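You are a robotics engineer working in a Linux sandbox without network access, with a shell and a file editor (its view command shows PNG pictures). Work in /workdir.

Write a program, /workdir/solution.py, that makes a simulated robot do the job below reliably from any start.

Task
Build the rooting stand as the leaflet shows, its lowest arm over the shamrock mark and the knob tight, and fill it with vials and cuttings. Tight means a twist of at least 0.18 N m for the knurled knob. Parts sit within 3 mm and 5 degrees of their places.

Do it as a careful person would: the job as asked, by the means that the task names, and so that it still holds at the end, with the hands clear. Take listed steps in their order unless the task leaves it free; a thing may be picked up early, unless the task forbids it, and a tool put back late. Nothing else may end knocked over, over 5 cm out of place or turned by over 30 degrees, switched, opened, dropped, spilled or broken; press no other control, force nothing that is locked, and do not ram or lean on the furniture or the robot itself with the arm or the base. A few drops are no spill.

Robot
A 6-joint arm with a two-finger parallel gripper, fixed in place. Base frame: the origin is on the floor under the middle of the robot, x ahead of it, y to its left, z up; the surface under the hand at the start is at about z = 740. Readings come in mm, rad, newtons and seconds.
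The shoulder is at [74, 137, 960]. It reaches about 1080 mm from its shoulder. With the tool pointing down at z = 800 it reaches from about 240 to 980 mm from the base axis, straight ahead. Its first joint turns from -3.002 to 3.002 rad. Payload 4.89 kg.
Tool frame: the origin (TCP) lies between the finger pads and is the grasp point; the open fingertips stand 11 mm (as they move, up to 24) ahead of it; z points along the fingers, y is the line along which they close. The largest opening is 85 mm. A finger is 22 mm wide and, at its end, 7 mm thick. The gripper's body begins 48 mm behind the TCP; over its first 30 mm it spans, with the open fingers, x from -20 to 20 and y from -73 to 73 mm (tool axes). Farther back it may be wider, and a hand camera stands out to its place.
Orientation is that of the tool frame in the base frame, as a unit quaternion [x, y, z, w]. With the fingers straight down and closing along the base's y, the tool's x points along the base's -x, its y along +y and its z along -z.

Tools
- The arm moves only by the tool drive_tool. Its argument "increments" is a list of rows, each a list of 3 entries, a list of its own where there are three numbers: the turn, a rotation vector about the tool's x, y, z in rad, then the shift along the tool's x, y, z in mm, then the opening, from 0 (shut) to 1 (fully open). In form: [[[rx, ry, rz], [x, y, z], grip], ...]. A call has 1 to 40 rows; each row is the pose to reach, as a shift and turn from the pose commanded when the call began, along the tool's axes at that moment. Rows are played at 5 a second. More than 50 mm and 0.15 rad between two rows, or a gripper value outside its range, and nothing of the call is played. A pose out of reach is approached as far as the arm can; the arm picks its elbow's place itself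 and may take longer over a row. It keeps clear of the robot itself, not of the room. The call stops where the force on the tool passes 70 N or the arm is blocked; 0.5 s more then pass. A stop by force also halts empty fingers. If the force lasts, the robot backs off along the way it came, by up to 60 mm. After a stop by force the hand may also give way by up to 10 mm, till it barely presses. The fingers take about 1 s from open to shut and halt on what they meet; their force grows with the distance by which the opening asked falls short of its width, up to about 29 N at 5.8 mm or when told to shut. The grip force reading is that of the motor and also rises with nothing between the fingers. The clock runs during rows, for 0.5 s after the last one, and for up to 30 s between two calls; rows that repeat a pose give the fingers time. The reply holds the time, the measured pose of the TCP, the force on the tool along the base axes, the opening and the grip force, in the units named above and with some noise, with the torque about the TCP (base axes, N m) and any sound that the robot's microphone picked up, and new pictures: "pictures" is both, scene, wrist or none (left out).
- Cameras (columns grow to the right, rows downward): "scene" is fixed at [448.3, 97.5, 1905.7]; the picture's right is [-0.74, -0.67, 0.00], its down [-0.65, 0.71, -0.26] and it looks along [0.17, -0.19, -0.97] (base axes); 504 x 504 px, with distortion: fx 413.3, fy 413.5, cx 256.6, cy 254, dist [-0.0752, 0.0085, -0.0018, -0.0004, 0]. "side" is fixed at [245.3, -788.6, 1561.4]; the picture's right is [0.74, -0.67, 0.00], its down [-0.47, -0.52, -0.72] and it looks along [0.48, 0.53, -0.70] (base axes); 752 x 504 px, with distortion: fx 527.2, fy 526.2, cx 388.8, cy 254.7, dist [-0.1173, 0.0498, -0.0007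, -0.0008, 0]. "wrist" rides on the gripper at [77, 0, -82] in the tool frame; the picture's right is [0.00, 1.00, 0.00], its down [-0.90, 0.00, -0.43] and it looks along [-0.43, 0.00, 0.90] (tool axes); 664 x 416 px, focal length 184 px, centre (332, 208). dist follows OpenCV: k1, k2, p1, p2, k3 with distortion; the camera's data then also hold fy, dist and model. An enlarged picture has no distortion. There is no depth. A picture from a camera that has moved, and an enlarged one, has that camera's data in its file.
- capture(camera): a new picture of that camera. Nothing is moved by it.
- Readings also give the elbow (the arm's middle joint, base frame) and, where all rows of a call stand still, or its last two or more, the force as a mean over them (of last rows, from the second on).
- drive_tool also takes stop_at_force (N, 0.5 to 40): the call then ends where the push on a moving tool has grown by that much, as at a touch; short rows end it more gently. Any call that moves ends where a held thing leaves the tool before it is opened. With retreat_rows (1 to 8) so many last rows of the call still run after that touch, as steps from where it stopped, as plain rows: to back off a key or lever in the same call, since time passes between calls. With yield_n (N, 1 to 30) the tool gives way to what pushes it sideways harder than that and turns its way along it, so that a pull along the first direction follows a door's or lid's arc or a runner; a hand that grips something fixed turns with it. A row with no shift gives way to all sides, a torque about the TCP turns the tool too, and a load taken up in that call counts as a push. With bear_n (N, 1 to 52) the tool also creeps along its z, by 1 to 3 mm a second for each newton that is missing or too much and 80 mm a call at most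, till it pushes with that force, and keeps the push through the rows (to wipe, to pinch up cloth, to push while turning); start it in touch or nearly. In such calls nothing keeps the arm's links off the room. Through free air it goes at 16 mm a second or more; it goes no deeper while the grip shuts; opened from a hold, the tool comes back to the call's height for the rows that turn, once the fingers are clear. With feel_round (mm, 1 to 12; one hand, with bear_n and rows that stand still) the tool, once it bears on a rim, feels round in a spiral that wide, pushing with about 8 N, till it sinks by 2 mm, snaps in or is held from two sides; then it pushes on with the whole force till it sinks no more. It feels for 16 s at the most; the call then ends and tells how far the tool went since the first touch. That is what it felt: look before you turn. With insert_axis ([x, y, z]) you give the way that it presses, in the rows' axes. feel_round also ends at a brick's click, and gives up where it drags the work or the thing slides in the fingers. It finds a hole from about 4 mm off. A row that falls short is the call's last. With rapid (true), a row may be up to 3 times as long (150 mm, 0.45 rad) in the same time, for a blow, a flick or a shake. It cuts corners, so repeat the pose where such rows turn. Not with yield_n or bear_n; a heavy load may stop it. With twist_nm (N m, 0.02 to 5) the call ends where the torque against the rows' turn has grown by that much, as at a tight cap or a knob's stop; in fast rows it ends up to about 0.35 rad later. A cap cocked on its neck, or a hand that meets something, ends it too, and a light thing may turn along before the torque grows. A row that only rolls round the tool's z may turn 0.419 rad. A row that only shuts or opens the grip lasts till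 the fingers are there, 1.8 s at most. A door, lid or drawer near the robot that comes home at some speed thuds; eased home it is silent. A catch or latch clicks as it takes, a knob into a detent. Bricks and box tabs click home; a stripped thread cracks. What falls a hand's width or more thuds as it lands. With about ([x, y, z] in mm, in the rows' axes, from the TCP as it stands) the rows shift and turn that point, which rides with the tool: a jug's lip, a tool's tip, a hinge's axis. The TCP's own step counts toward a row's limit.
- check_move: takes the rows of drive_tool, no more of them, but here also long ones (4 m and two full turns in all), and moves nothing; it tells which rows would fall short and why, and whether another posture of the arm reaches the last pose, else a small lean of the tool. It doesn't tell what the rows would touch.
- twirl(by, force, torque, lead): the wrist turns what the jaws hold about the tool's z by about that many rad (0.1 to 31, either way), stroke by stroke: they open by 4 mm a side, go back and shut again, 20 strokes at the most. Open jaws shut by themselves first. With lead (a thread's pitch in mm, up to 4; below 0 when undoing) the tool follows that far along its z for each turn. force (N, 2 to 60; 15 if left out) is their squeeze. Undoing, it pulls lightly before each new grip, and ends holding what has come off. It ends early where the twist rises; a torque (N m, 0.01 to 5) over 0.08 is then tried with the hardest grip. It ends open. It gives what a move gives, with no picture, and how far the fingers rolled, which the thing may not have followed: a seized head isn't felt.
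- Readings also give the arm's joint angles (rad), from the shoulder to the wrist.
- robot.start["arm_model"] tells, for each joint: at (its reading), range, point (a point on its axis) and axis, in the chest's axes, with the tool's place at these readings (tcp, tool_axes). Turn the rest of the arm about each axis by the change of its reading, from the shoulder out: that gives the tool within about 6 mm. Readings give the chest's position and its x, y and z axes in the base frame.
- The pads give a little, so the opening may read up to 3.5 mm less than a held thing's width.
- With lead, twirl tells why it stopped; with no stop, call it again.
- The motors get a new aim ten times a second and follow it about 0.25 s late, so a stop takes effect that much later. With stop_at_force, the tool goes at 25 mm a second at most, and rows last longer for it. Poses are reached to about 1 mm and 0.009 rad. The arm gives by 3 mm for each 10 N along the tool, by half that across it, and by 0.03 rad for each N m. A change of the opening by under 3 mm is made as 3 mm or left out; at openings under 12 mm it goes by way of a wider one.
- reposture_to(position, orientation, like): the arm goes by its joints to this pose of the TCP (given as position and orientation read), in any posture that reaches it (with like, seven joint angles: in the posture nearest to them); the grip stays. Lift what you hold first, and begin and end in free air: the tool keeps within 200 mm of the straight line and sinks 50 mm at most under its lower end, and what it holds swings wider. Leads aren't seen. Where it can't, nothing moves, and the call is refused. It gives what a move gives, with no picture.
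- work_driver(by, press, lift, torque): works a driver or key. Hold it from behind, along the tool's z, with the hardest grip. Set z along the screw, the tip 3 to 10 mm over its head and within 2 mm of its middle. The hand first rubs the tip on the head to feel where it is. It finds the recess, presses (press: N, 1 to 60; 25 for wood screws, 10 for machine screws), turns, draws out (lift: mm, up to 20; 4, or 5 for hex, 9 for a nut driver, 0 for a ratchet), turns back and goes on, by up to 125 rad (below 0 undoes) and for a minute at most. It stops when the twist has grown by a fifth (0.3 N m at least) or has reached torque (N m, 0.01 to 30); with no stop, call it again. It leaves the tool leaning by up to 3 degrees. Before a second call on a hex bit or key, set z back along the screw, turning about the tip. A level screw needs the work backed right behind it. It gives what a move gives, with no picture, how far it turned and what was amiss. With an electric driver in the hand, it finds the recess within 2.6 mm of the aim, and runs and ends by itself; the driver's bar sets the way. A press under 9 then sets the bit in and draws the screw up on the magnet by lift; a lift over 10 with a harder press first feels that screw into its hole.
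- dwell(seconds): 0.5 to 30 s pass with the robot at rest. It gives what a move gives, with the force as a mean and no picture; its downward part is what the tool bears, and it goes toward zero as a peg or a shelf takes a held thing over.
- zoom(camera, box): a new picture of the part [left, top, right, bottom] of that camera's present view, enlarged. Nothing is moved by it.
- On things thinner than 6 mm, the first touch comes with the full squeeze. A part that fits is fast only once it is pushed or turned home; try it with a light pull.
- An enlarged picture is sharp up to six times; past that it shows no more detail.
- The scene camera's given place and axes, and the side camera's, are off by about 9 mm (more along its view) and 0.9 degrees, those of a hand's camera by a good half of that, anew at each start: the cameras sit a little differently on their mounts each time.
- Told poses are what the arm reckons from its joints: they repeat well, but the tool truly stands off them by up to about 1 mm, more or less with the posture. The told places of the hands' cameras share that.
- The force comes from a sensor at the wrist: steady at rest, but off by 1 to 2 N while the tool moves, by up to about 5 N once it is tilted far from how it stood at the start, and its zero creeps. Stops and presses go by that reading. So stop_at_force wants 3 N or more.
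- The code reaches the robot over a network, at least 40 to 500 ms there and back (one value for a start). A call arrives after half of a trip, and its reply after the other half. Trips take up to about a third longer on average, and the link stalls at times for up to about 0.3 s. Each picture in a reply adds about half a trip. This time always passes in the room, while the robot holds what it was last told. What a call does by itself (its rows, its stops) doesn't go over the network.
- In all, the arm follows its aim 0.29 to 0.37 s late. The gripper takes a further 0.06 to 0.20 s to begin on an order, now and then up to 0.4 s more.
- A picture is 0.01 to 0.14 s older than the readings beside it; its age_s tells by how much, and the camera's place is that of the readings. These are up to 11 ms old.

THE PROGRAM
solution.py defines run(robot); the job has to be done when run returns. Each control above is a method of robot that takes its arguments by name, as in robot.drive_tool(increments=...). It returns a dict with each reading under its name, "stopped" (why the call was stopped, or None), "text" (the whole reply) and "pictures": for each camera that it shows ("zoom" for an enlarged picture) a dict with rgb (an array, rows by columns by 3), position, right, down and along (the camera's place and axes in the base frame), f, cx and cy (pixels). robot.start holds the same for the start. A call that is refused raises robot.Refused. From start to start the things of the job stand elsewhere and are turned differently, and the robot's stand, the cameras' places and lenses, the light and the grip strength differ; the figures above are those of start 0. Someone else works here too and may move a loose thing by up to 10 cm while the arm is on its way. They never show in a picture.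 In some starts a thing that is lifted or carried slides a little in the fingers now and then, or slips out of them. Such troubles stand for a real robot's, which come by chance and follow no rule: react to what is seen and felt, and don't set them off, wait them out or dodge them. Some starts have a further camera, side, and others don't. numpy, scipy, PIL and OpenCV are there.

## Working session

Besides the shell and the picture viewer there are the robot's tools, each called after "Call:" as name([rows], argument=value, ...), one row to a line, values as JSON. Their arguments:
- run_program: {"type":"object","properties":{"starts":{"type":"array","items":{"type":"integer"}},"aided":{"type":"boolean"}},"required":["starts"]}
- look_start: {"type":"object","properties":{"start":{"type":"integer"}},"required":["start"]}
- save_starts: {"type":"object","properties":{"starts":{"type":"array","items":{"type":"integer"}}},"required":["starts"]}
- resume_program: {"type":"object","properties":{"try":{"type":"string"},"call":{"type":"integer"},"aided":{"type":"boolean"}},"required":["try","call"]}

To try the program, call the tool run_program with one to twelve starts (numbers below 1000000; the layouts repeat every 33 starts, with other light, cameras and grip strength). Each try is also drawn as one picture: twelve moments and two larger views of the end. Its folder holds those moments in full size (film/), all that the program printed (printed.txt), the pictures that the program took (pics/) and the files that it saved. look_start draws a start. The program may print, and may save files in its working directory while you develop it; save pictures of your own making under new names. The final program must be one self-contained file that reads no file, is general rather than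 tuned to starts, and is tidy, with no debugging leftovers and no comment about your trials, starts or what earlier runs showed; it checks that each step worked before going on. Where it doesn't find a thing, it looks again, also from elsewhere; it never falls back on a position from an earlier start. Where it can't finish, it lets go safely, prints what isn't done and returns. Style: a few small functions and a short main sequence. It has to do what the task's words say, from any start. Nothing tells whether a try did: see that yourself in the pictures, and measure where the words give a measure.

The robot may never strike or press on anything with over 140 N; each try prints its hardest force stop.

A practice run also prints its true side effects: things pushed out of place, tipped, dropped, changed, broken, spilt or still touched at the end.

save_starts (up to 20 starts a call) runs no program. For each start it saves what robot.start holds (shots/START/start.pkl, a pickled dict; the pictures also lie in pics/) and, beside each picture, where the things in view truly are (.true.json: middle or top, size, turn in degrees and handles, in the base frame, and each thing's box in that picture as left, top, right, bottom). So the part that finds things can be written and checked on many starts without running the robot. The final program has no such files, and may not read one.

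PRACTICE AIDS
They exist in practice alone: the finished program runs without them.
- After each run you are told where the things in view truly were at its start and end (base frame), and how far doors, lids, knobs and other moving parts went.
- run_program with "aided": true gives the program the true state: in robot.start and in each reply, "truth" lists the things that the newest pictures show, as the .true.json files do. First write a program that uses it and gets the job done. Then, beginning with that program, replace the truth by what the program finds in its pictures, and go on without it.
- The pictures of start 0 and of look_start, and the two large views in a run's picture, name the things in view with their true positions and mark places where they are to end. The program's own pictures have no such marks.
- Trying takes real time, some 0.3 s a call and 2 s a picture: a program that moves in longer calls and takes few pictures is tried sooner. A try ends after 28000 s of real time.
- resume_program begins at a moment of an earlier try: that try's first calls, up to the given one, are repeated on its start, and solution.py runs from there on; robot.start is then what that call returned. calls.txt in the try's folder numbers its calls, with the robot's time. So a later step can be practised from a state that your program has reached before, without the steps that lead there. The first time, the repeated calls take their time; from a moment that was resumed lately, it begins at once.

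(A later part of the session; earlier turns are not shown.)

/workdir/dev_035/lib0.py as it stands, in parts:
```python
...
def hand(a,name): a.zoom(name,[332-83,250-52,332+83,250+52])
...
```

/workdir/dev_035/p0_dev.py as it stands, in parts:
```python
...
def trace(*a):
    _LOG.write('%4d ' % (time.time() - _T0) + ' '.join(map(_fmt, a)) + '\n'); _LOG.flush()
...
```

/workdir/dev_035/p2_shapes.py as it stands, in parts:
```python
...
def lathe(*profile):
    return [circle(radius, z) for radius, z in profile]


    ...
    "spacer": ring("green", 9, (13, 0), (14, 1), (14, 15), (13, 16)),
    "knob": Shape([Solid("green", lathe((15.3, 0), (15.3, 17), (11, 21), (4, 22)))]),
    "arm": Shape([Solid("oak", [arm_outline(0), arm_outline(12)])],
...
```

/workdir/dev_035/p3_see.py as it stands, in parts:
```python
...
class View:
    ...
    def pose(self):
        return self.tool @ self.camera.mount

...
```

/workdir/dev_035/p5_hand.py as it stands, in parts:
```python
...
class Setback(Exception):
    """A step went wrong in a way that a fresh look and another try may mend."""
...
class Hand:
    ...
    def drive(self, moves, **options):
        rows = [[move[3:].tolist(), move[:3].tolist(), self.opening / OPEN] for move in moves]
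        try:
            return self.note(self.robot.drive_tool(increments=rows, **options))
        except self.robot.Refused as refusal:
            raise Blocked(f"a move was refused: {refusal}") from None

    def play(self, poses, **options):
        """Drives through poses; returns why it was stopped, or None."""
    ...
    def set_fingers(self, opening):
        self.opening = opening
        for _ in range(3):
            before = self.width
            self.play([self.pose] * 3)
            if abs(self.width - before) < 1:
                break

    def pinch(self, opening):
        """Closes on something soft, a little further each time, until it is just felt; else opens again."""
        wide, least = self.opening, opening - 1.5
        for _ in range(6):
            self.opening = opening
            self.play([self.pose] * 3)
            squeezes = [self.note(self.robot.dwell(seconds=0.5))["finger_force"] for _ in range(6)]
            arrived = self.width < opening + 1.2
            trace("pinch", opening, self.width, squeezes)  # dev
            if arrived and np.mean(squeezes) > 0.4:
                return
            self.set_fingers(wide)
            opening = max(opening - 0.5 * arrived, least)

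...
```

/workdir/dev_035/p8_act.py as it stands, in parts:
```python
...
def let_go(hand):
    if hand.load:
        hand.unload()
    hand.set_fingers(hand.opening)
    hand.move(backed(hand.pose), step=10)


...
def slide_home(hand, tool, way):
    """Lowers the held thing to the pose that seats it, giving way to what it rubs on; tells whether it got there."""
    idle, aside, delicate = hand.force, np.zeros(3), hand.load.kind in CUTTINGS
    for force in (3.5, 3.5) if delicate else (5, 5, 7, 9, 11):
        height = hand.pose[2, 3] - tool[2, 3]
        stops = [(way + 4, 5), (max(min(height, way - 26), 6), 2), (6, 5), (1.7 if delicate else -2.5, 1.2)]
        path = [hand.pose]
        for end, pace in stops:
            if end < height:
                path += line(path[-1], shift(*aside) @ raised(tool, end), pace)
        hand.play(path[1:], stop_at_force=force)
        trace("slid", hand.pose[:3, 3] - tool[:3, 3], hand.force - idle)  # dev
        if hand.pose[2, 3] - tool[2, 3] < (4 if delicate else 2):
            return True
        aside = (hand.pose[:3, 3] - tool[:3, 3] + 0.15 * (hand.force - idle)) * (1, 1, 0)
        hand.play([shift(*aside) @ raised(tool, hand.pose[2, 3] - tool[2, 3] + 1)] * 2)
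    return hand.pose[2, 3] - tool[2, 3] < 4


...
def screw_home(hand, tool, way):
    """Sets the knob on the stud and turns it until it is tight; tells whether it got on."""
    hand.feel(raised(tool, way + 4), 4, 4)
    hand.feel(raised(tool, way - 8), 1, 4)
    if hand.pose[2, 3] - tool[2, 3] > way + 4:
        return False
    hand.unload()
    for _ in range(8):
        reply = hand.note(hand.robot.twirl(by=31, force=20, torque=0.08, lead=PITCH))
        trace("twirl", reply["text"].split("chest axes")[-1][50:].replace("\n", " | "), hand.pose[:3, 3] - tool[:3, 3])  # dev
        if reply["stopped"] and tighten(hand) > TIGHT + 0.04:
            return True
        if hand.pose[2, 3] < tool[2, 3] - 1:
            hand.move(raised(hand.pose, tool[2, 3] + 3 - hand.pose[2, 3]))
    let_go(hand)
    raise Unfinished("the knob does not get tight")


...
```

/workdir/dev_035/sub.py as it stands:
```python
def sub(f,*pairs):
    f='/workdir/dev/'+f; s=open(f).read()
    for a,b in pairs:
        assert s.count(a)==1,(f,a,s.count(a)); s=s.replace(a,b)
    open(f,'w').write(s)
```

```bash
cd /workdir && grep -v "view \|  play" runs/035_start52/trace.txt | cut -c1-420 | head -70
```

```text
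   2   route 113 56.45 -13.91 [-13.91, 98.89]
  53 calibrated 0.89 [662.18, -449.08, 740.78] [-0.7, 2.51, 3.64, 0.0, -0.0, -0.0] facing -28.70
 445 map [[foot [662.0, -449.0, 839.0] 0.89] [tall rack [382.0, -686.0, 762.0] 0.86] [low rack [456.0, -612.0, 756.0] 0.83] [vial [541.0, -771.0, 777.0] 0.89] [vial [518.0, -542.0, 777.0] 0.88] [vial [304.0, -713.0, 777.0] 0.86] [vial [503.0, -333.0, 777.0] 0.86] [sleeve [767.0, -140.0, 761.0] 0.84] [knob [343.0, -429.0, 752.0] 0.83] [spacer [724.0, 5.0, 749.0] 0.80] [spacer [705.0, -259.0, 749.0] 0.80] [spacer [874.
 445 STEP 0 collar 0
 451 choice collar [805.0, -219.0, 747.0] cost 5.27 grip 4.44 place 0.57 tilt -45 at [8.0, 0.0, 25.0]
 470 homing 0.72 True [-1.23, 0.46, 0.02] []
 473 homing 0.71 True [-1.59, 0.13, -0.09] []
 485 load 0.72 0.72 [-0.37, -0.01, 0.88] [0.04, 0.24, -0.04]
 495 stand 0.91 [0.14, 0.23, -0.13] -0.07
 495 load 0.64 0.64 [-0.34, 0.06, 0.47] [-0.01, 0.02, 0.01]
 515 slid [0.12, 0.26, -0.36] [0.3, 0.3, 1.9]
 520 seated collar 1 0.56 [-0.44, 0.1, 0.47] [-0.04, 0.19, -0.03]
 520 STEP 1 sleeve 0
 521 choice sleeve [767.0, -140.0, 761.0] cost 0.78 grip 0.67 place 0.11 tilt 54 at [-11.0, 0.0, 47.0]
 522   route 42 3.01 18.89 [22.02, 71.35]
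 532 homing 0.96 True [-0.16, -0.18, -0.02] []
 534 homing 0.91 True [-0.04, -0.06, -0.03] []
 545 load 0.73 0.73 [-0.0, 0.18, 0.12] [0.04, 0.1, 0.05]
 554 stand 0.79 [0.13, -0.26, 0.0] -0.08
 554 load 0.71 0.71 [-0.07, 0.07, 0.11] [0.03, 0.14, 0.04]
 562 slid [-0.21, -0.41, 136.7] [-0.7, 0.1, -0.1]
 576 slid [-0.71, -0.01, -0.1] [-0.4, 1.8, 1.2]
 581 seated sleeve 1 0.58 [-0.61, 0.32, -0.55] [1.3, 0.56, 0.22]
 581 STEP 2 arm 0
 581 choice arm [586.0, -95.0, 747.0] cost 0.27 grip 0.00 place 0.13 tilt 45 at [-9.0, 0.0, 26.0]
 590 homing 0.88 True [-0.5, 1.18, -0.09] []
 593 homing 0.86 True [-0.25, 0.26, -0.46] []
 604 load 0.85 0.85 [-0.59, 0.08, 0.61] [0.01, 0.05, -0.02]
 615 stand 0.48 [-0.11, -0.09, 0.01] -0.21
 615 load 0.94 0.94 [1.02, 0.11, -0.89] [-0.09, -0.15, 0.03]
 636 slid [0.12, 0.1, 0.48] [-0.3, -0.7, 1.1]
 641 seated arm 1 0.91 [-0.21, 0.03, -0.24] [-0.11, 1.65, 0.57]
 641 STEP 3 spacer 0
 642 choice spacer [874.0, -264.0, 749.0] cost 1.02 grip 0.88 place 0.10 tilt 45 at [-10.0, 0.0, 28.0]
 650 homing 0.97 True [-0.15, 0.07, 0.01] []
 652 homing 0.91 True [-0.18, 0.11, 0.02] []
 662 load 0.84 0.84 [-0.11, 0.07, 0.45] [0.01, 0.12, 0.01]
 672 stand 0.84 [-0.06, 0.15, 0.02] -0.01
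 672 load 0.76 0.76 [-0.38, 0.0, 0.45] [0.0, 0.14, 0.01]
 689 slid [0.32, -0.46, -0.99] [-0.4, 1.2, 4.2]
 696 seated spacer 1 0.59 [0.7, 0.44, -0.23] [0.87, 0.23, 0.03]
 696 STEP 4 arm 0
 696 choice arm [857.0, -90.0, 747.0] cost 0.19 grip 0.00 place 0.01 tilt 45 at [-9.0, 0.0, 26.0]
 707 homing 0.92 True [-0.52, 0.38, -0.04] []
 710 homing 0.93 True [-0.34, 0.51, -0.21] []
 721 load 0.90 0.90 [-0.24, 0.01, -0.15] [-0.02, 0.07, 0.06]
 727 SETBACK it slipped out
 727 STEP 4 arm 1
 747 map [[arm [955.0, -213.0, 747.0] 0.70] [spacer [705.0, -258.0, 749.0] 0.87] [washer [678.0, -199.0, 745.0] 0.80]]
 747 STEP 4 arm 2
 747 choice arm [955.0, -213.0, 747.0] cost 0.62 grip 0.36 place 0.07 tilt 27 at [6.0, -0.0, 27.0]
 758 homing 0.89 True [-0.65, 0.31, -0.05] []
 761 homing 0.90 True [-0.29, 0.31, -0.29] []
 774 load 0.97 0.97 [0.28, 0.14, -0.24] [-0.07, 0.04, 0.11]
 783 stand 0.76 [0.43, -0.71, 0.05] 0.01
 783 load 0.90 0.90 [0.25, 0.08, -0.43] [-0.12, 0.19, 0.11]
 808 slid [0.05, 0.23, 0.77] [-0.1, 0.1, 0.7]
 816 seated arm 1 0.81 [-0.39, 0.06, 0.99] [-0.24, 4.27, 0.31]
 816 STEP 5 spacer 0
 817 choice spacer [724.0, 5.0, 749.0] cost 1.00 grip 0.88 place 0.07 tilt 45 at [-10.0, 0.0, 28.0]
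 823 homing 0.98 True [0.07, 0.55, -0.01] []
 826 homing 0.92 True [0.01, 0.07, -0.15] []
 840 load 0.86 0.86 [0.05, 0.32, -0.04] [0.03, 0.06, 0.03]
 865 stand 0.45 [-0.27, 0.59, 0.01] -0.00
 865 load 0.77 0.77 [-0.02, 0.11, 0.01] [0.01, -0.09, 0.02]
 884 slid [-0.06, 0.25, -0.84] [0.6, 1.1, 4.1]
 893 seated spacer 1 0.62 [-0.3, 1.06, 0.24] [0.71, -0.09, -0.06]
 893 STEP 6 arm 0
 894 choice arm [1021.0, -313.0, 747.0] cost 9.14 grip 6.00 place 0.00 tilt 45 at [2.0, -9.0, 27.0]
 905 homing 0.93 True [-0.79, 0.41, -0.06] []
```

```bash
cd /workdir && exec 2>&1; python3 - <<'E'
exec(open('dev/sub.py').read())
sub('p5_hand.py',("""            self.opening = opening
            self.play([self.pose] * 3)
            squeezes""","""            for self.opening in [step for step in (opening + 7, opening + 3.5) if step < wide - 3.2] + [opening]:
                self.play([self.pose] * 3)
            squeezes"""),
 ('"""Closes on something soft, a little further each time, until it is just felt; else opens again."""','"""Closes on something soft in stages, a little further each time, until it is just felt; else opens again."""'))
sub('p2_shapes.py',("lathe((15.3, 0), (15.3, 17), (11, 21), (4, 22))","lathe((15.6, 0), (16, 14.8), (14, 20), (4, 23.2))"))
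sub('p8_act.py',("""    if hand.pose[2, 3] - tool[2, 3] > way + 4:
        return False
""","""    if way - 3 < hand.pose[2, 3] - tool[2, 3] < way + 4:
        hand.drive(np.zeros((2, 6)), bear_n=8, feel_round=4)
        trace("felt round", hand.pose[:3, 3] - tool[:3, 3])  # dev
    if hand.pose[2, 3] - tool[2, 3] > way - 0.5:
        return False
"""),
("""        if reply["stopped"] and tighten""","""        if "shut on nothing" in str(reply["stopped"]):
            let_go(hand)
            raise Setback("it fell off the stud")
        if reply["stopped"] and tighten"""),
("(5, 5, 7, 9, 11)","(5, 5, 7, 9, 11, 14, 17)"))
E
ls -lt dev | head -20; for f in t27 t29 t30 t31 t33; do echo "== $f"; head -c 2600 dev/$f.py; done
```

```text
total 401168
-rw-r--r-- 1 agent agent     12600 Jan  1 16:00 p8_act.py
-rw-r--r-- 1 agent agent      5773 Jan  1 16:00 p2_shapes.py
-rw-r--r-- 1 agent agent     14861 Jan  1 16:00 p5_hand.py
-rw-r--r-- 1 agent agent      1296 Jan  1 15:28 t34.py
-rw-r--r-- 1 agent agent 370329913 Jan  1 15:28 picks.pkl
-rw-r--r-- 1 agent agent       885 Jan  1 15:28 t33.py
-rw-r--r-- 1 agent agent       562 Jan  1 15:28 t32.py
-rw-r--r-- 1 agent agent     79301 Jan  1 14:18 solution_035.py
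-rw-r--r-- 1 agent agent  39847044 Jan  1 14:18 knobs.pkl
-rw-r--r-- 1 agent agent       588 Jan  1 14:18 t30.py
-rw-r--r-- 1 agent agent      1580 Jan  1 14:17 t31.py
-rw-r--r-- 1 agent agent      1225 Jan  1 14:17 t29.py
-rw-r--r-- 1 agent agent      1014 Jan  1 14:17 t28.py
-rw-r--r-- 1 agent agent       511 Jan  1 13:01 t27.py
-rw-r--r-- 1 agent agent      9870 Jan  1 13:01 p6_bench.py
-rw-r--r-- 1 agent agent      9937 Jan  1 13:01 p4_find.py
-rw-r--r-- 1 agent agent     11527 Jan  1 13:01 p3_see.py
-rw-r--r-- 1 agent agent      2570 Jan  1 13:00 t26.py
-rw-r--r-- 1 agent agent      1137 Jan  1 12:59 t25.py
== t27
exec(open('dev/rp.py').read())
K=Kinematics(start_of(0)); print(K.low,K.high)
for d in sorted(glob.glob('runs/03[2-4]_start*')):
    L=open(d+'/trace.txt').read().split('\n'); i=[k for k,l in enumerate(L) if l[5:].startswith('tighten')]
    if not i: continue
    n=next(int(l.split()[-1]) for l in L[i[-1]:] if l[5:].startswith('view'))
    R=records(int(d[5:8]),int(d.split('start')[1])); print(d,len(i),K.joints(R[n-1]['tool'])[5].round(),K.joints(R[n]['tool']).round(), len(L[i[-1]].split(']')[0].split()))
== t29
exec(open('dev/rp.py').read())
import re
ims=[]
for a in sys.argv[1:]:
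    run,s=map(int,a.split(':')); L=open(f'runs/{run:03d}_start{s}/trace.txt').read().split('\n'); j=max(k for k,l in enumerate(L) if 'choice knob' in l)
    ns=[int(l.split()[-1]) for l in L[j:] if l[5:].startswith('view')][1:3]; R=records(run,s)
    for n in ns:
        r=R[n]; cam=Camera(); cam.mount,cam.grey=r['mount'],r['grey']; v=mkview(r,cam)
        t=Thing('knob',r['tool']@r['load'][1]) if r['load'] else [x for x in things(r['state']) if x.kind=='knob'][0]
        im=cv2.imdecode(r['pic']['rgb'],1); im=(255*(im/255.)**0.55).astype(np.uint8)
        c,dep=v.project(t.middle); h=26*v.focal/dep; k=200/h
        M=np.array([[k,0,200-k*c[0]],[0,k,200-k*c[1]]]); im=cv2.warpAffine(im,M,(400,400),flags=cv2.INTER_CUBIC)
        p,nn,off,sure,pix=measure(t,v,(),2)
        for q,o,su,m in zip(p,off,sure,nn):
            u=v.project(q)[0]@M[:,:2].T+M[:,2]; cv2.circle(im,tuple(np.round(u).astype(int)),1,(255,0,0),-1)
            if su>.3: u=v.project(q+o*m)[0]@M[:,:2].T+M[:,2]; cv2.circle(im,tuple(np.round(u).astype(int)),1,(0,255,255),-1)
        cv2.putText(im,f'{s}:{n}',(5,20),0,.7,(255,255,0),2); ims.append(im)
sheet(ims,'pics/a.png',4)
== t30
exec(open('dev/rp.py').read())
import re,pickle
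sets=[]
for d in sorted(glob.glob('runs/03[45]_start*')):
    L=open(d+'/trace.txt').read().split('\n'); js=[k for k,l in enumerate(L) if 'choice knob' in l]
    if not js or not any('twirl' in l for l in L): continue
    j=js[-1]; e=next(k for k,l in enumerate(L) if l[5:].startswith('twirl'))
    ns=[int(l.split()[-1]) for l in L[j:e] if l[5:].startswith('view')]; R=records(int(d[5:8]),int(d.split('start')[1]))
    pos=None
    sets.append((d[5:],[R[n] for n in ns],pos))
pickle.dump(sets,open('dev/knobs.pkl','wb')); print(len(sets))
== t31
exec(open('dev/rp.py').read())
import pickle
np.set_printoptions(precision=2,suppress=True,linewidth=200)
S=pickle.load(open('dev/knobs.pkl','rb')); _m=measure
def measure(t,v,o,r,coloured=True): return _m(t,v,o,r,False)
def V(r): cam=Camera(); cam.mount,cam.grey=r['mount'],r['grey']; return mkview(r,cam)
D=[]
for name,R,pos in S:
    t=[x for x in things(R[1]['state']) if x.kind=='knob'][0]; h=R[2]
    if h['load'] is None: continue
    D.append((name,[V(R[0]),V(R[1])],t.pose,V(h),h['tool']@h['load'][1],R[1]['state']['level']))
def mk(p): SHAPES['knob']=Shape([Solid('green',lathe((p[0],0),(p[1],p[2]),(p[3],p[4]),(4,p[5])))])
def score(p,verbose=False):
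    mk(p); tot=[]; out=[]
    for name,vs,pose,hv,hp,lev in D[::1 if verbose else 2]:
        t=fit(Thing('knob',pose),vs,(2,2,.05,.01,.01,.01),(),(1.5,1)); u=fit(Thing('knob',hp),[hv],(2,2,.05,.01,.01,.01),(),(1.5,1))
        for x,w in ((t,vs[0]),(t,vs[1]),(u,hv)):
            _,_,off,sure,pix=measure(x,w,(),1); tot.append((sure*np.exp(-.5*(off/.2)**2)).mean())
        out.append(np.r_[(t.pose-pose)[:2,3]@hv.tool[:2,:2],(u.pose-hp)[:2,3]@hv.tool[:2,:2]])
    if verbose: print(np.array(out), np.mean(np.reshape(tot,(-1,3)),0))
    return np.mean(tot)
p=np.array([16,16,15,14,20,23.]); best=score(p); print(p,best)
for step in (1,.5,.25):
  for it in range(2):
    for k,sc in enumerate((.4,.4,1.5,1,1.5,1.5)):
        for sg in (1,-1):
            q=p.copy(); q[k]+=sg*step*sc; s=score(q)
            if s>best: p,best=q,s; break
    print(p,best,flush=True)
score(p,True); print(score([15.3,15.3,17,11,21,22]))
== t33
exec(open('dev/rp.py').read())
import re,pickle
out=[]
for d in sorted(glob.glob('runs/03[45]_start*')):
    L=[l for l in open(d+'/trace.txt').read().split('\n') if 'play' not in l and 'route' not in l and 'pinch' not in l]; R=None
    for j,l in enumerate(L):
        m=re.search(r'choice (\w+) \[([^\]]*)\].*tilt (-?\d+)',l)
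        if m and [x[5:9] for x in L[j+1:j+7]]==['view','homi','view','homi','view','load']:
            R=R or records(int(d[5:8]),int(d.split('start')[1])); ns=[int(L[j+k].split()[-1]) for k in (1,3,5)]
            mid=np.array([float(x) for x in m[2].split(',')]); T=things(R[ns[0]]['state']); k=min((i for i,x in enumerate(T) if x.kind==m[1]),key=lambda i:norm(T[i].middle-mid))
            if m[1] not in CUTTINGS and R[ns[2]]['load']: out.append((d[5:],m[1],int(m[3]),k,[R[n] for n in ns]))
pickle.dump(out,open('dev/picks.pkl','wb')); print(len(out))
```

```bash
cd /workdir && grep -v "  play" runs/035_start52/trace.txt | cut -c1-330 | sed -n '/STEP 6 arm 0/,$p' | grep -v "^ *[0-9]* view" | head -70; nproc; free -g | head -2; df -h /workdir | tail -1
```

```text
 893 STEP 6 arm 0
 894 choice arm [1021.0, -313.0, 747.0] cost 9.14 grip 6.00 place 0.00 tilt 45 at [2.0, -9.0, 27.0]
 905 homing 0.93 True [-0.79, 0.41, -0.06] []
 909 homing 0.47 False [-0.72, 0.39, -0.13] [arm]
 929 map [[arm [1056.0, -256.0, 747.0] 0.77]]
 929 SETBACK things are not where they were
 929 STEP 6 arm 1
 930 choice arm [1056.0, -256.0, 747.0] cost 12.46 grip 12.00 place 0.00 tilt 45 at [5.0, -17.0, 27.0]
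 937 homing 0.92 True [0.0, -0.4, -0.03] []
 941 homing 0.91 True [-0.28, -0.11, 0.01] []
 975 map [[arm [1060.0, -277.0, 747.0] 0.78]]
 975 SETBACK the grip missed
 975 STEP 6 arm 2
 976 choice arm [1060.0, -277.0, 747.0] cost 14.07 grip 12.00 place 0.00 tilt 45 at [57.0, 1.0, 27.0]
 983 homing 0.90 True [0.31, -0.0, -0.02] []
 985 homing 0.89 True [0.25, -0.25, -0.12] []
1016 map [[arm [1040.0, -255.0, 746.0] 0.80]]
1016 SETBACK the grip missed
1016 STEP 6 arm 3
1017 choice arm [1040.0, -255.0, 746.0] cost 3.68 grip 3.00 place 0.00 tilt 45 at [27.0, -2.0, 27.0]
1023 homing 0.93 True [-0.65, -0.15, -0.05] []
1026 homing 0.93 True [-0.45, -0.14, -0.12] []
1038 load 0.97 0.97 [1.04, -0.25, 0.65] [-0.3, 0.17, 0.3]
1038 put down arm [627.51, -20.75, 740.78] 0.03
1072 map [[arm [647.0, 11.0, 746.0] 0.73]]
1072 STEP 6 arm 4
1072 choice arm [647.0, 11.0, 746.0] cost 0.28 grip 0.00 place 0.01 tilt 45 at [9.0, -0.0, 26.0]
1076 homing 0.92 True [-0.81, -0.25, -0.07] []
1079 homing 0.92 True [-0.4, 0.04, -0.04] []
1089 load 0.91 0.91 [0.46, 0.39, -0.09] [-0.21, 0.06, 0.19]
1099 stand 0.48 [0.01, 0.15, 0.02] -0.01
1099 load 0.83 0.83 [-0.51, 0.13, 0.4] [-0.01, 0.02, 0.02]
1114 slid [-0.47, 0.19, -0.72] [0.4, -1.0, 2.9]
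1121 seated arm 1 0.87 [-0.16, 0.23, -0.79] [-0.85, 1.34, 0.24]
1121 STEP 7 spacer 0
1121 choice spacer [705.0, -258.0, 749.0] cost 0.98 grip 0.88 place 0.04 tilt 45 at [-10.0, 0.0, 28.0]
1125 homing 0.94 True [0.02, 0.4, -0.0] []
1127 homing 0.85 True [-0.01, 0.2, -0.06] []
1138 load 0.82 0.82 [0.11, 0.07, 0.4] [0.0, 0.07, 0.0]
1148 stand 0.48 [0.18, -0.47, 0.03] 0.01
1148 load 0.78 0.78 [-0.34, 0.02, 0.35] [-0.01, 0.01, -0.0]
1167 slid [0.49, 0.55, -1.27] [0.8, -0.8, 2.0]
1174 seated spacer 1 0.76 [-0.55, 0.13, 0.13] [-0.03, -1.52, 0.12]
1174 STEP 8 arm 0
1250 map [[foot [662.0, -450.0, 839.0] 0.48] [collar [662.0, -450.0, 773.0] 0.00] [sleeve [662.0, -450.0, 799.0] 0.00] [arm [664.0, -487.0, 825.0] 0.00] [spacer [662.0, -450.0, 839.0] 0.00] [arm [699.0, -448.0, 853.0] 0.00] [spacer [662.0, -450.0, 867.0] 0.00] [arm [660.0, -412.0, 881.0] 0.00] [spacer [662.0, -450.0, 895.0] 0.00
1250 SETBACK none is to be seen or reached
1250 STEP 8 arm 1
1326 map [[foot [662.0, -450.0, 839.0] 0.48] [collar [662.0, -450.0, 773.0] 0.00] [sleeve [662.0, -450.0, 799.0] 0.00] [arm [664.0, -487.0, 825.0] 0.00] [spacer [662.0, -450.0, 839.0] 0.00] [arm [699.0, -448.0, 853.0] 0.00] [spacer [662.0, -450.0, 867.0] 0.00] [arm [660.0, -412.0, 881.0] 0.00] [spacer [662.0, -450.0, 895.0] 0.00
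1326 SETBACK none is to be seen or reached
1326 STEP 8 arm 2
1407 map [[foot [662.0, -450.0, 839.0] 0.48] [collar [662.0, -450.0, 773.0] 0.00] [sleeve [662.0, -450.0, 799.0] 0.00] [arm [664.0, -487.0, 825.0] 0.00] [spacer [662.0, -450.0, 839.0] 0.00] [arm [699.0, -448.0, 853.0] 0.00] [spacer [662.0, -450.0, 867.0] 0.00] [arm [660.0, -412.0, 881.0] 0.00] [spacer [662.0, -450.0, 895.0] 0.00
1407 SETBACK none is to be seen or reached
1407 STEP 8 arm 3
1487 map [[foot [662.0, -450.0, 839.0] 0.48] [collar [662.0, -450.0, 773.0] 0.00] [sleeve [662.0, -450.0, 799.0] 0.00] [arm [664.0, -487.0, 825.0] 0.00] [spacer [662.0, -450.0, 839.0] 0.00] [arm [699.0, -448.0, 853.0] 0.00] [spacer [662.0, -450.0, 867.0] 0.00] [arm [660.0, -412.0, 881.0] 0.00] [spacer [662.0, -450.0, 895.0] 0.00
1487 SETBACK none is to be seen or reached
1487 STEP 8 arm 4
1571 map [[foot [662.0, -450.0, 839.0] 0.48] [collar [662.0, -450.0, 773.0] 0.00] [sleeve [662.0, -450.0, 799.0] 0.00] [arm [664.0, -487.0, 825.0] 0.00] [spacer [662.0, -450.0, 839.0] 0.00] [arm [699.0, -448.0, 853.0] 0.00] [spacer [662.0, -450.0, 867.0] 0.00] [arm [660.0, -412.0, 881.0] 0.00] [spacer [662.0, -450.0, 895.0] 0.00
1571 SETBACK none is to be seen or reached
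1571 STEP 8 arm 5
1648 map [[foot [662.0, -450.0, 839.0] 0.48] [collar [662.0, -450.0, 773.0] 0.00] [sleeve [662.0, -450.0, 799.0] 0.00] [arm [664.0, -487.0, 825.0] 0.00] [spacer [662.0, -450.0, 839.0] 0.00] [arm [699.0, -448.0, 853.0] 0.00] [spacer [662.0, -450.0, 867.0] 0.00] [arm [660.0, -412.0, 881.0] 0.00] [spacer [662.0, -450.0, 895.0] 0.00
1648 SETBACK none is to be seen or reached
1648 STEP 8 arm 6
1727 map [[foot [662.0, -450.0, 839.0] 0.48] [collar [662.0, -450.0, 773.0] 0.00] [sleeve [662.0, -450.0, 799.0] 0.00] [arm [664.0, -487.0, 825.0] 0.00] [spacer [662.0, -450.0, 839.0] 0.00] [arm [699.0, -448.0, 853.0] 0.00] [spacer [662.0, -450.0, 867.0] 0.00] [arm [660.0, -412.0, 881.0] 0.00] [spacer [662.0, -450.0, 895.0] 0.00
1727 SETBACK none is to be seen or reached
1727 STEP 8 arm 7
1805 map [[foot [662.0, -450.0, 839.0] 0.48] [collar [662.0, -450.0, 773.0] 0.00] [sleeve [662.0, -450.0, 799.0] 0.00] [arm [664.0, -487.0, 825.0] 0.00] [spacer [662.0, -450.0, 839.0] 0.00] [arm [699.0, -448.0, 853.0] 0.00] [spacer [662.0, -450.0, 867.0] 0.00] [arm [660.0, -412.0, 881.0] 0.00] [spacer [662.0, -450.0, 895.0] 0.00
1805 SETBACK none is to be seen or reached
1805 STEP 8 arm 8
1875 map [[foot [662.0, -450.0, 839.0] 0.48] [collar [662.0, -450.0, 773.0] 0.00] [sleeve [662.0, -450.0, 799.0] 0.00] [arm [664.0, -487.0, 825.0] 0.00] [spacer [662.0, -450.0, 839.0] 0.00] [arm [699.0, -448.0, 853.0] 0.00] [spacer [662.0, -450.0, 867.0] 0.00] [arm [660.0, -412.0, 881.0] 0.00] [spacer [662.0, -450.0, 895.0] 0.00
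1875 SETBACK none is to be seen or reached
2
               total        used        free      shared  buff/cache   available
Mem:               3           0           3           0           0           3
/dev/vda        252G   11G   71G  14% /
```

```bash
cd /workdir && cat dev/show.py dev/dbg.py && python3 dev/show.py 35 52:47,48,49,50
```

```text
exec(open('dev/rp.py').read())
def show(run,s,n,R=None,reach=1.5):
    R=R or records(run,s); r=R[n]; cam=Camera(); cam.mount,cam.grey=r['mount'],r['grey']; v=mkview(r,cam)
    T=things(r['state'])+([Thing(r['load'][0],r['tool']@r['load'][1])] if r['load'] else [])
    im=overlay(v,[t for t in T if t.kind!='leaflet'],reach,1,T); cv2.putText(im,f'{s}:{n}',(5,20),0,.7,(255,255,0),2); return im
if sys.argv[0].endswith('show.py'):
    ims=[]; C={}
    for a in sys.argv[2:]:
        s,ns=a.split(':'); R=records(int(sys.argv[1]),int(s)); ims+=[show(0,s,int(n),R) for n in ns.split(',')]
    sheet(ims,'pics/a.png',3 if len(ims)!=4 else 2)
import pickle, time, sys, json
from PIL import Image
def overlay(view, things, reach=1.5, scale=2, others=(), crop=None, edges=True):
    im=cv2.resize(view.rgb,None,fx=scale,fy=scale,interpolation=cv2.INTER_CUBIC); allp=[]
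    def dot(p,c,r=1): cv2.circle(im,tuple(np.round(((p+.5)*scale-.5)*8).astype(int).tolist()),int(r*8),c,-1,cv2.LINE_AA,3)
    for t in things:
        P,N,off,sure,pix=measure(t,view,[o for o in others if o is not t],reach)
        if not len(P): continue
        a=view.project(P)[0]; b=view.project(P+off[:,None]*N)[0]; allp.append(a)
        for u,v,s in zip(a,b,sure):
            if edges and s>.3: dot(v,(0,255,255),.8)
            dot(u,(255,0,0) if s>.3 else (255,0,255),.8)
        if not edges: cv2.putText(im,'%s %.2f'%(t.kind,t.support),tuple((a.mean(0)*scale).astype(int).tolist()),0,.45,(255,255,0),1,cv2.LINE_AA)
    if crop is not None and allp:
        a=np.vstack(allp)*scale; lo=np.maximum(a.min(0)-crop,0).astype(int); hi=(a.max(0)+crop).astype(int); im=im[lo[1]:hi[1],lo[0]:hi[0]]
    return im
def sheet(ims,out,cols=3,maxw=2000):
    h=max(i.shape[0] for i in ims); w=max(i.shape[1] for i in ims)
    M=np.zeros((h*((len(ims)+cols-1)//cols),w*cols,3),np.uint8)
    for k,i in enumerate(ims): M[k//cols*h:k//cols*h+i.shape[0],k%cols*w:k%cols*w+i.shape[1]]=i
    im=Image.fromarray(M)
    if im.width>maxw: im=im.resize((maxw,int(im.height*maxw/im.width)),Image.LANCZOS)
    im.save(out)
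def scatter(sets,title='',size=480):
    im=np.full((size,size,3),255,np.uint8); A=np.vstack([np.c_[x,y] for x,y,c,r in sets]); A=A[~np.isnan(A).any(1)]; lo,hi=A.min(0),A.max(0)
    for k in range(2):
        st=10**np.floor(np.log10((hi[k]-lo[k])/2+1e-9)); st*=5 if (hi[k]-lo[k])/st>14 else 1
        for g in np.arange(np.ceil(lo[k]/st)*st,hi[k],st):
            u=int(20+(g-lo[k])/(hi[k]-lo[k])*(size-40))
            if k==0: cv2.line(im,(u,0),(u,size),(225,225,225)); cv2.putText(im,'%g'%g,(u-10,size-4),0,.35,(0,0,0))
            else: cv2.line(im,(0,size-u),(size,size-u),(225,225,225)); cv2.putText(im,'%g'%g,(0,size-u),0,.35,(0,0,0))
    for x,y,c,r in sets:
        for p in (np.c_[x,y]-lo)/(hi-lo)*(size-40)+20:
            if not np.isnan(p).any(): cv2.circle(im,(int(p[0]),size-int(p[1])),r,c,-1)
    cv2.putText(im,title,(40,14),0,.5,(0,0,0)); return im
```

View /workdir/pics/a.png

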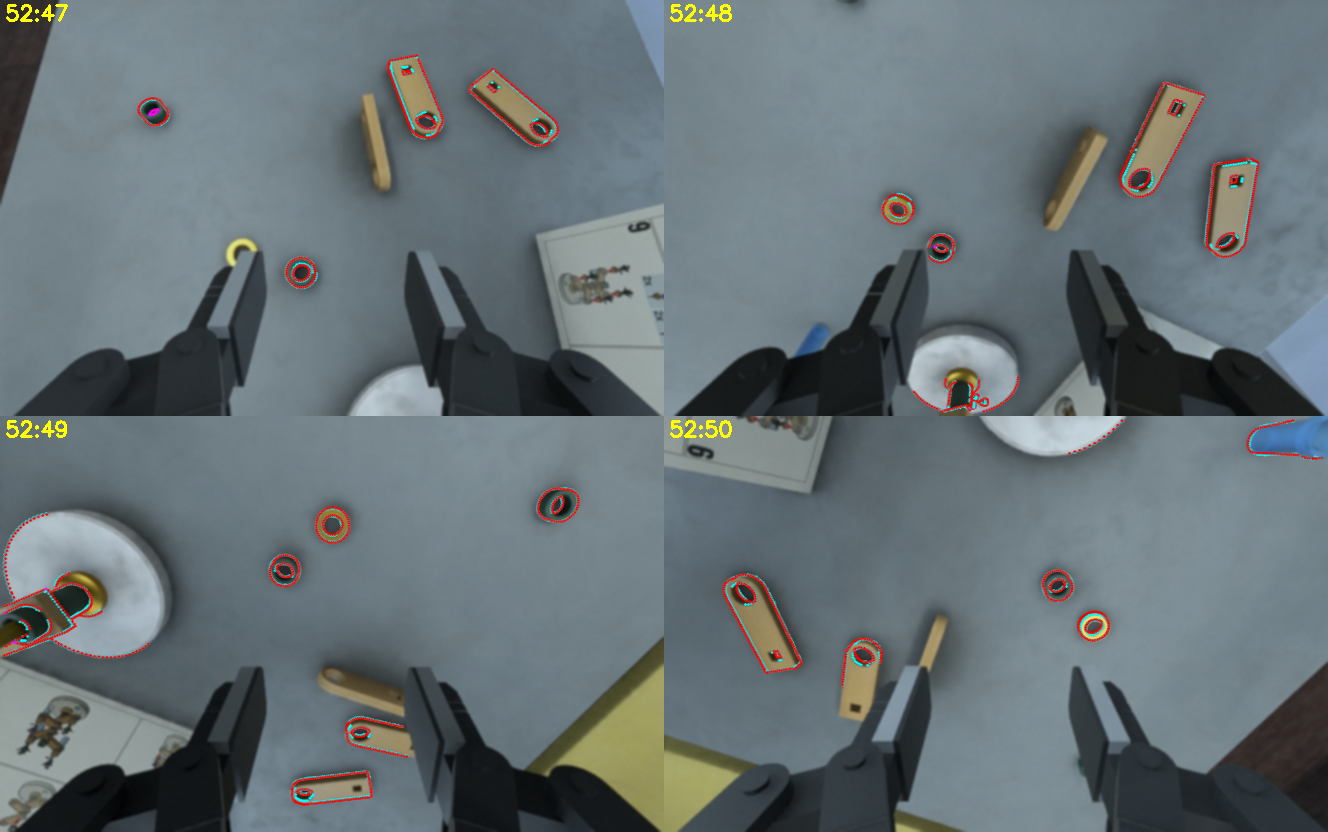

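```bash
cd /workdir && grep -n "shut on nothing\|felt round\|14, 17" dev/p8_act.py | head; grep -n "in stages" dev/p5_hand.py; grep -n "23.2" dev/p2_shapes.py
python3 - <<'E'
import glob,re,collections
C=collections.Counter()
for d in sorted(glob.glob('runs/03[45]_start*')):
    l=next(l for l in open(d+'/trace.txt') if ' map ' in l)
    c=collections.Counter(re.findall(r'\[([a-z ]+) \[',l)); C[tuple(sorted(c.items()))]+=1
for k,v in C.items(): print(v,k)
E
```

```text
143:    for force in (3.5, 3.5) if delicate else (5, 5, 7, 9, 11, 14, 17):
179:        trace("felt round", hand.pose[:3, 3] - tool[:3, 3])  # dev
186:        if "shut on nothing" in str(reply["stopped"]):
139:        """Closes on something soft in stages, a little further each time, until it is just felt; else opens again."""
226:        for tools, opening in stages:
98:    "knob": Shape([Solid("green", lathe((15.6, 0), (16, 14.8), (14, 20), (4, 23.2)))]),
20 (('arm', 4), ('collar', 1), ('foot', 1), ('knob', 1), ('leaflet', 1), ('low rack', 1), ('purple', 2), ('sleeve', 1), ('spacer', 3), ('spider', 2), ('tall rack', 1), ('vial', 4), ('washer', 1))
2 (('arm', 4), ('collar', 1), ('foot', 1), ('knob', 1), ('leaflet', 1), ('low rack', 1), ('purple', 2), ('sleeve', 1), ('spacer', 4), ('spider', 2), ('tall rack', 1), ('vial', 4), ('washer', 1))
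1 (('arm', 4), ('collar', 1), ('foot', 1), ('knob', 1), ('leaflet', 1), ('low rack', 1), ('purple', 3), ('sleeve', 1), ('spacer', 3), ('spider', 2), ('tall rack', 1), ('vial', 4), ('washer', 1))
1 (('arm', 4), ('collar', 1), ('foot', 1), ('knob', 1), ('leaflet', 1), ('low rack', 1), ('purple', 3), ('sleeve', 1), ('spacer', 3), ('spider', 3), ('tall rack', 1), ('vial', 4), ('washer', 1))
```

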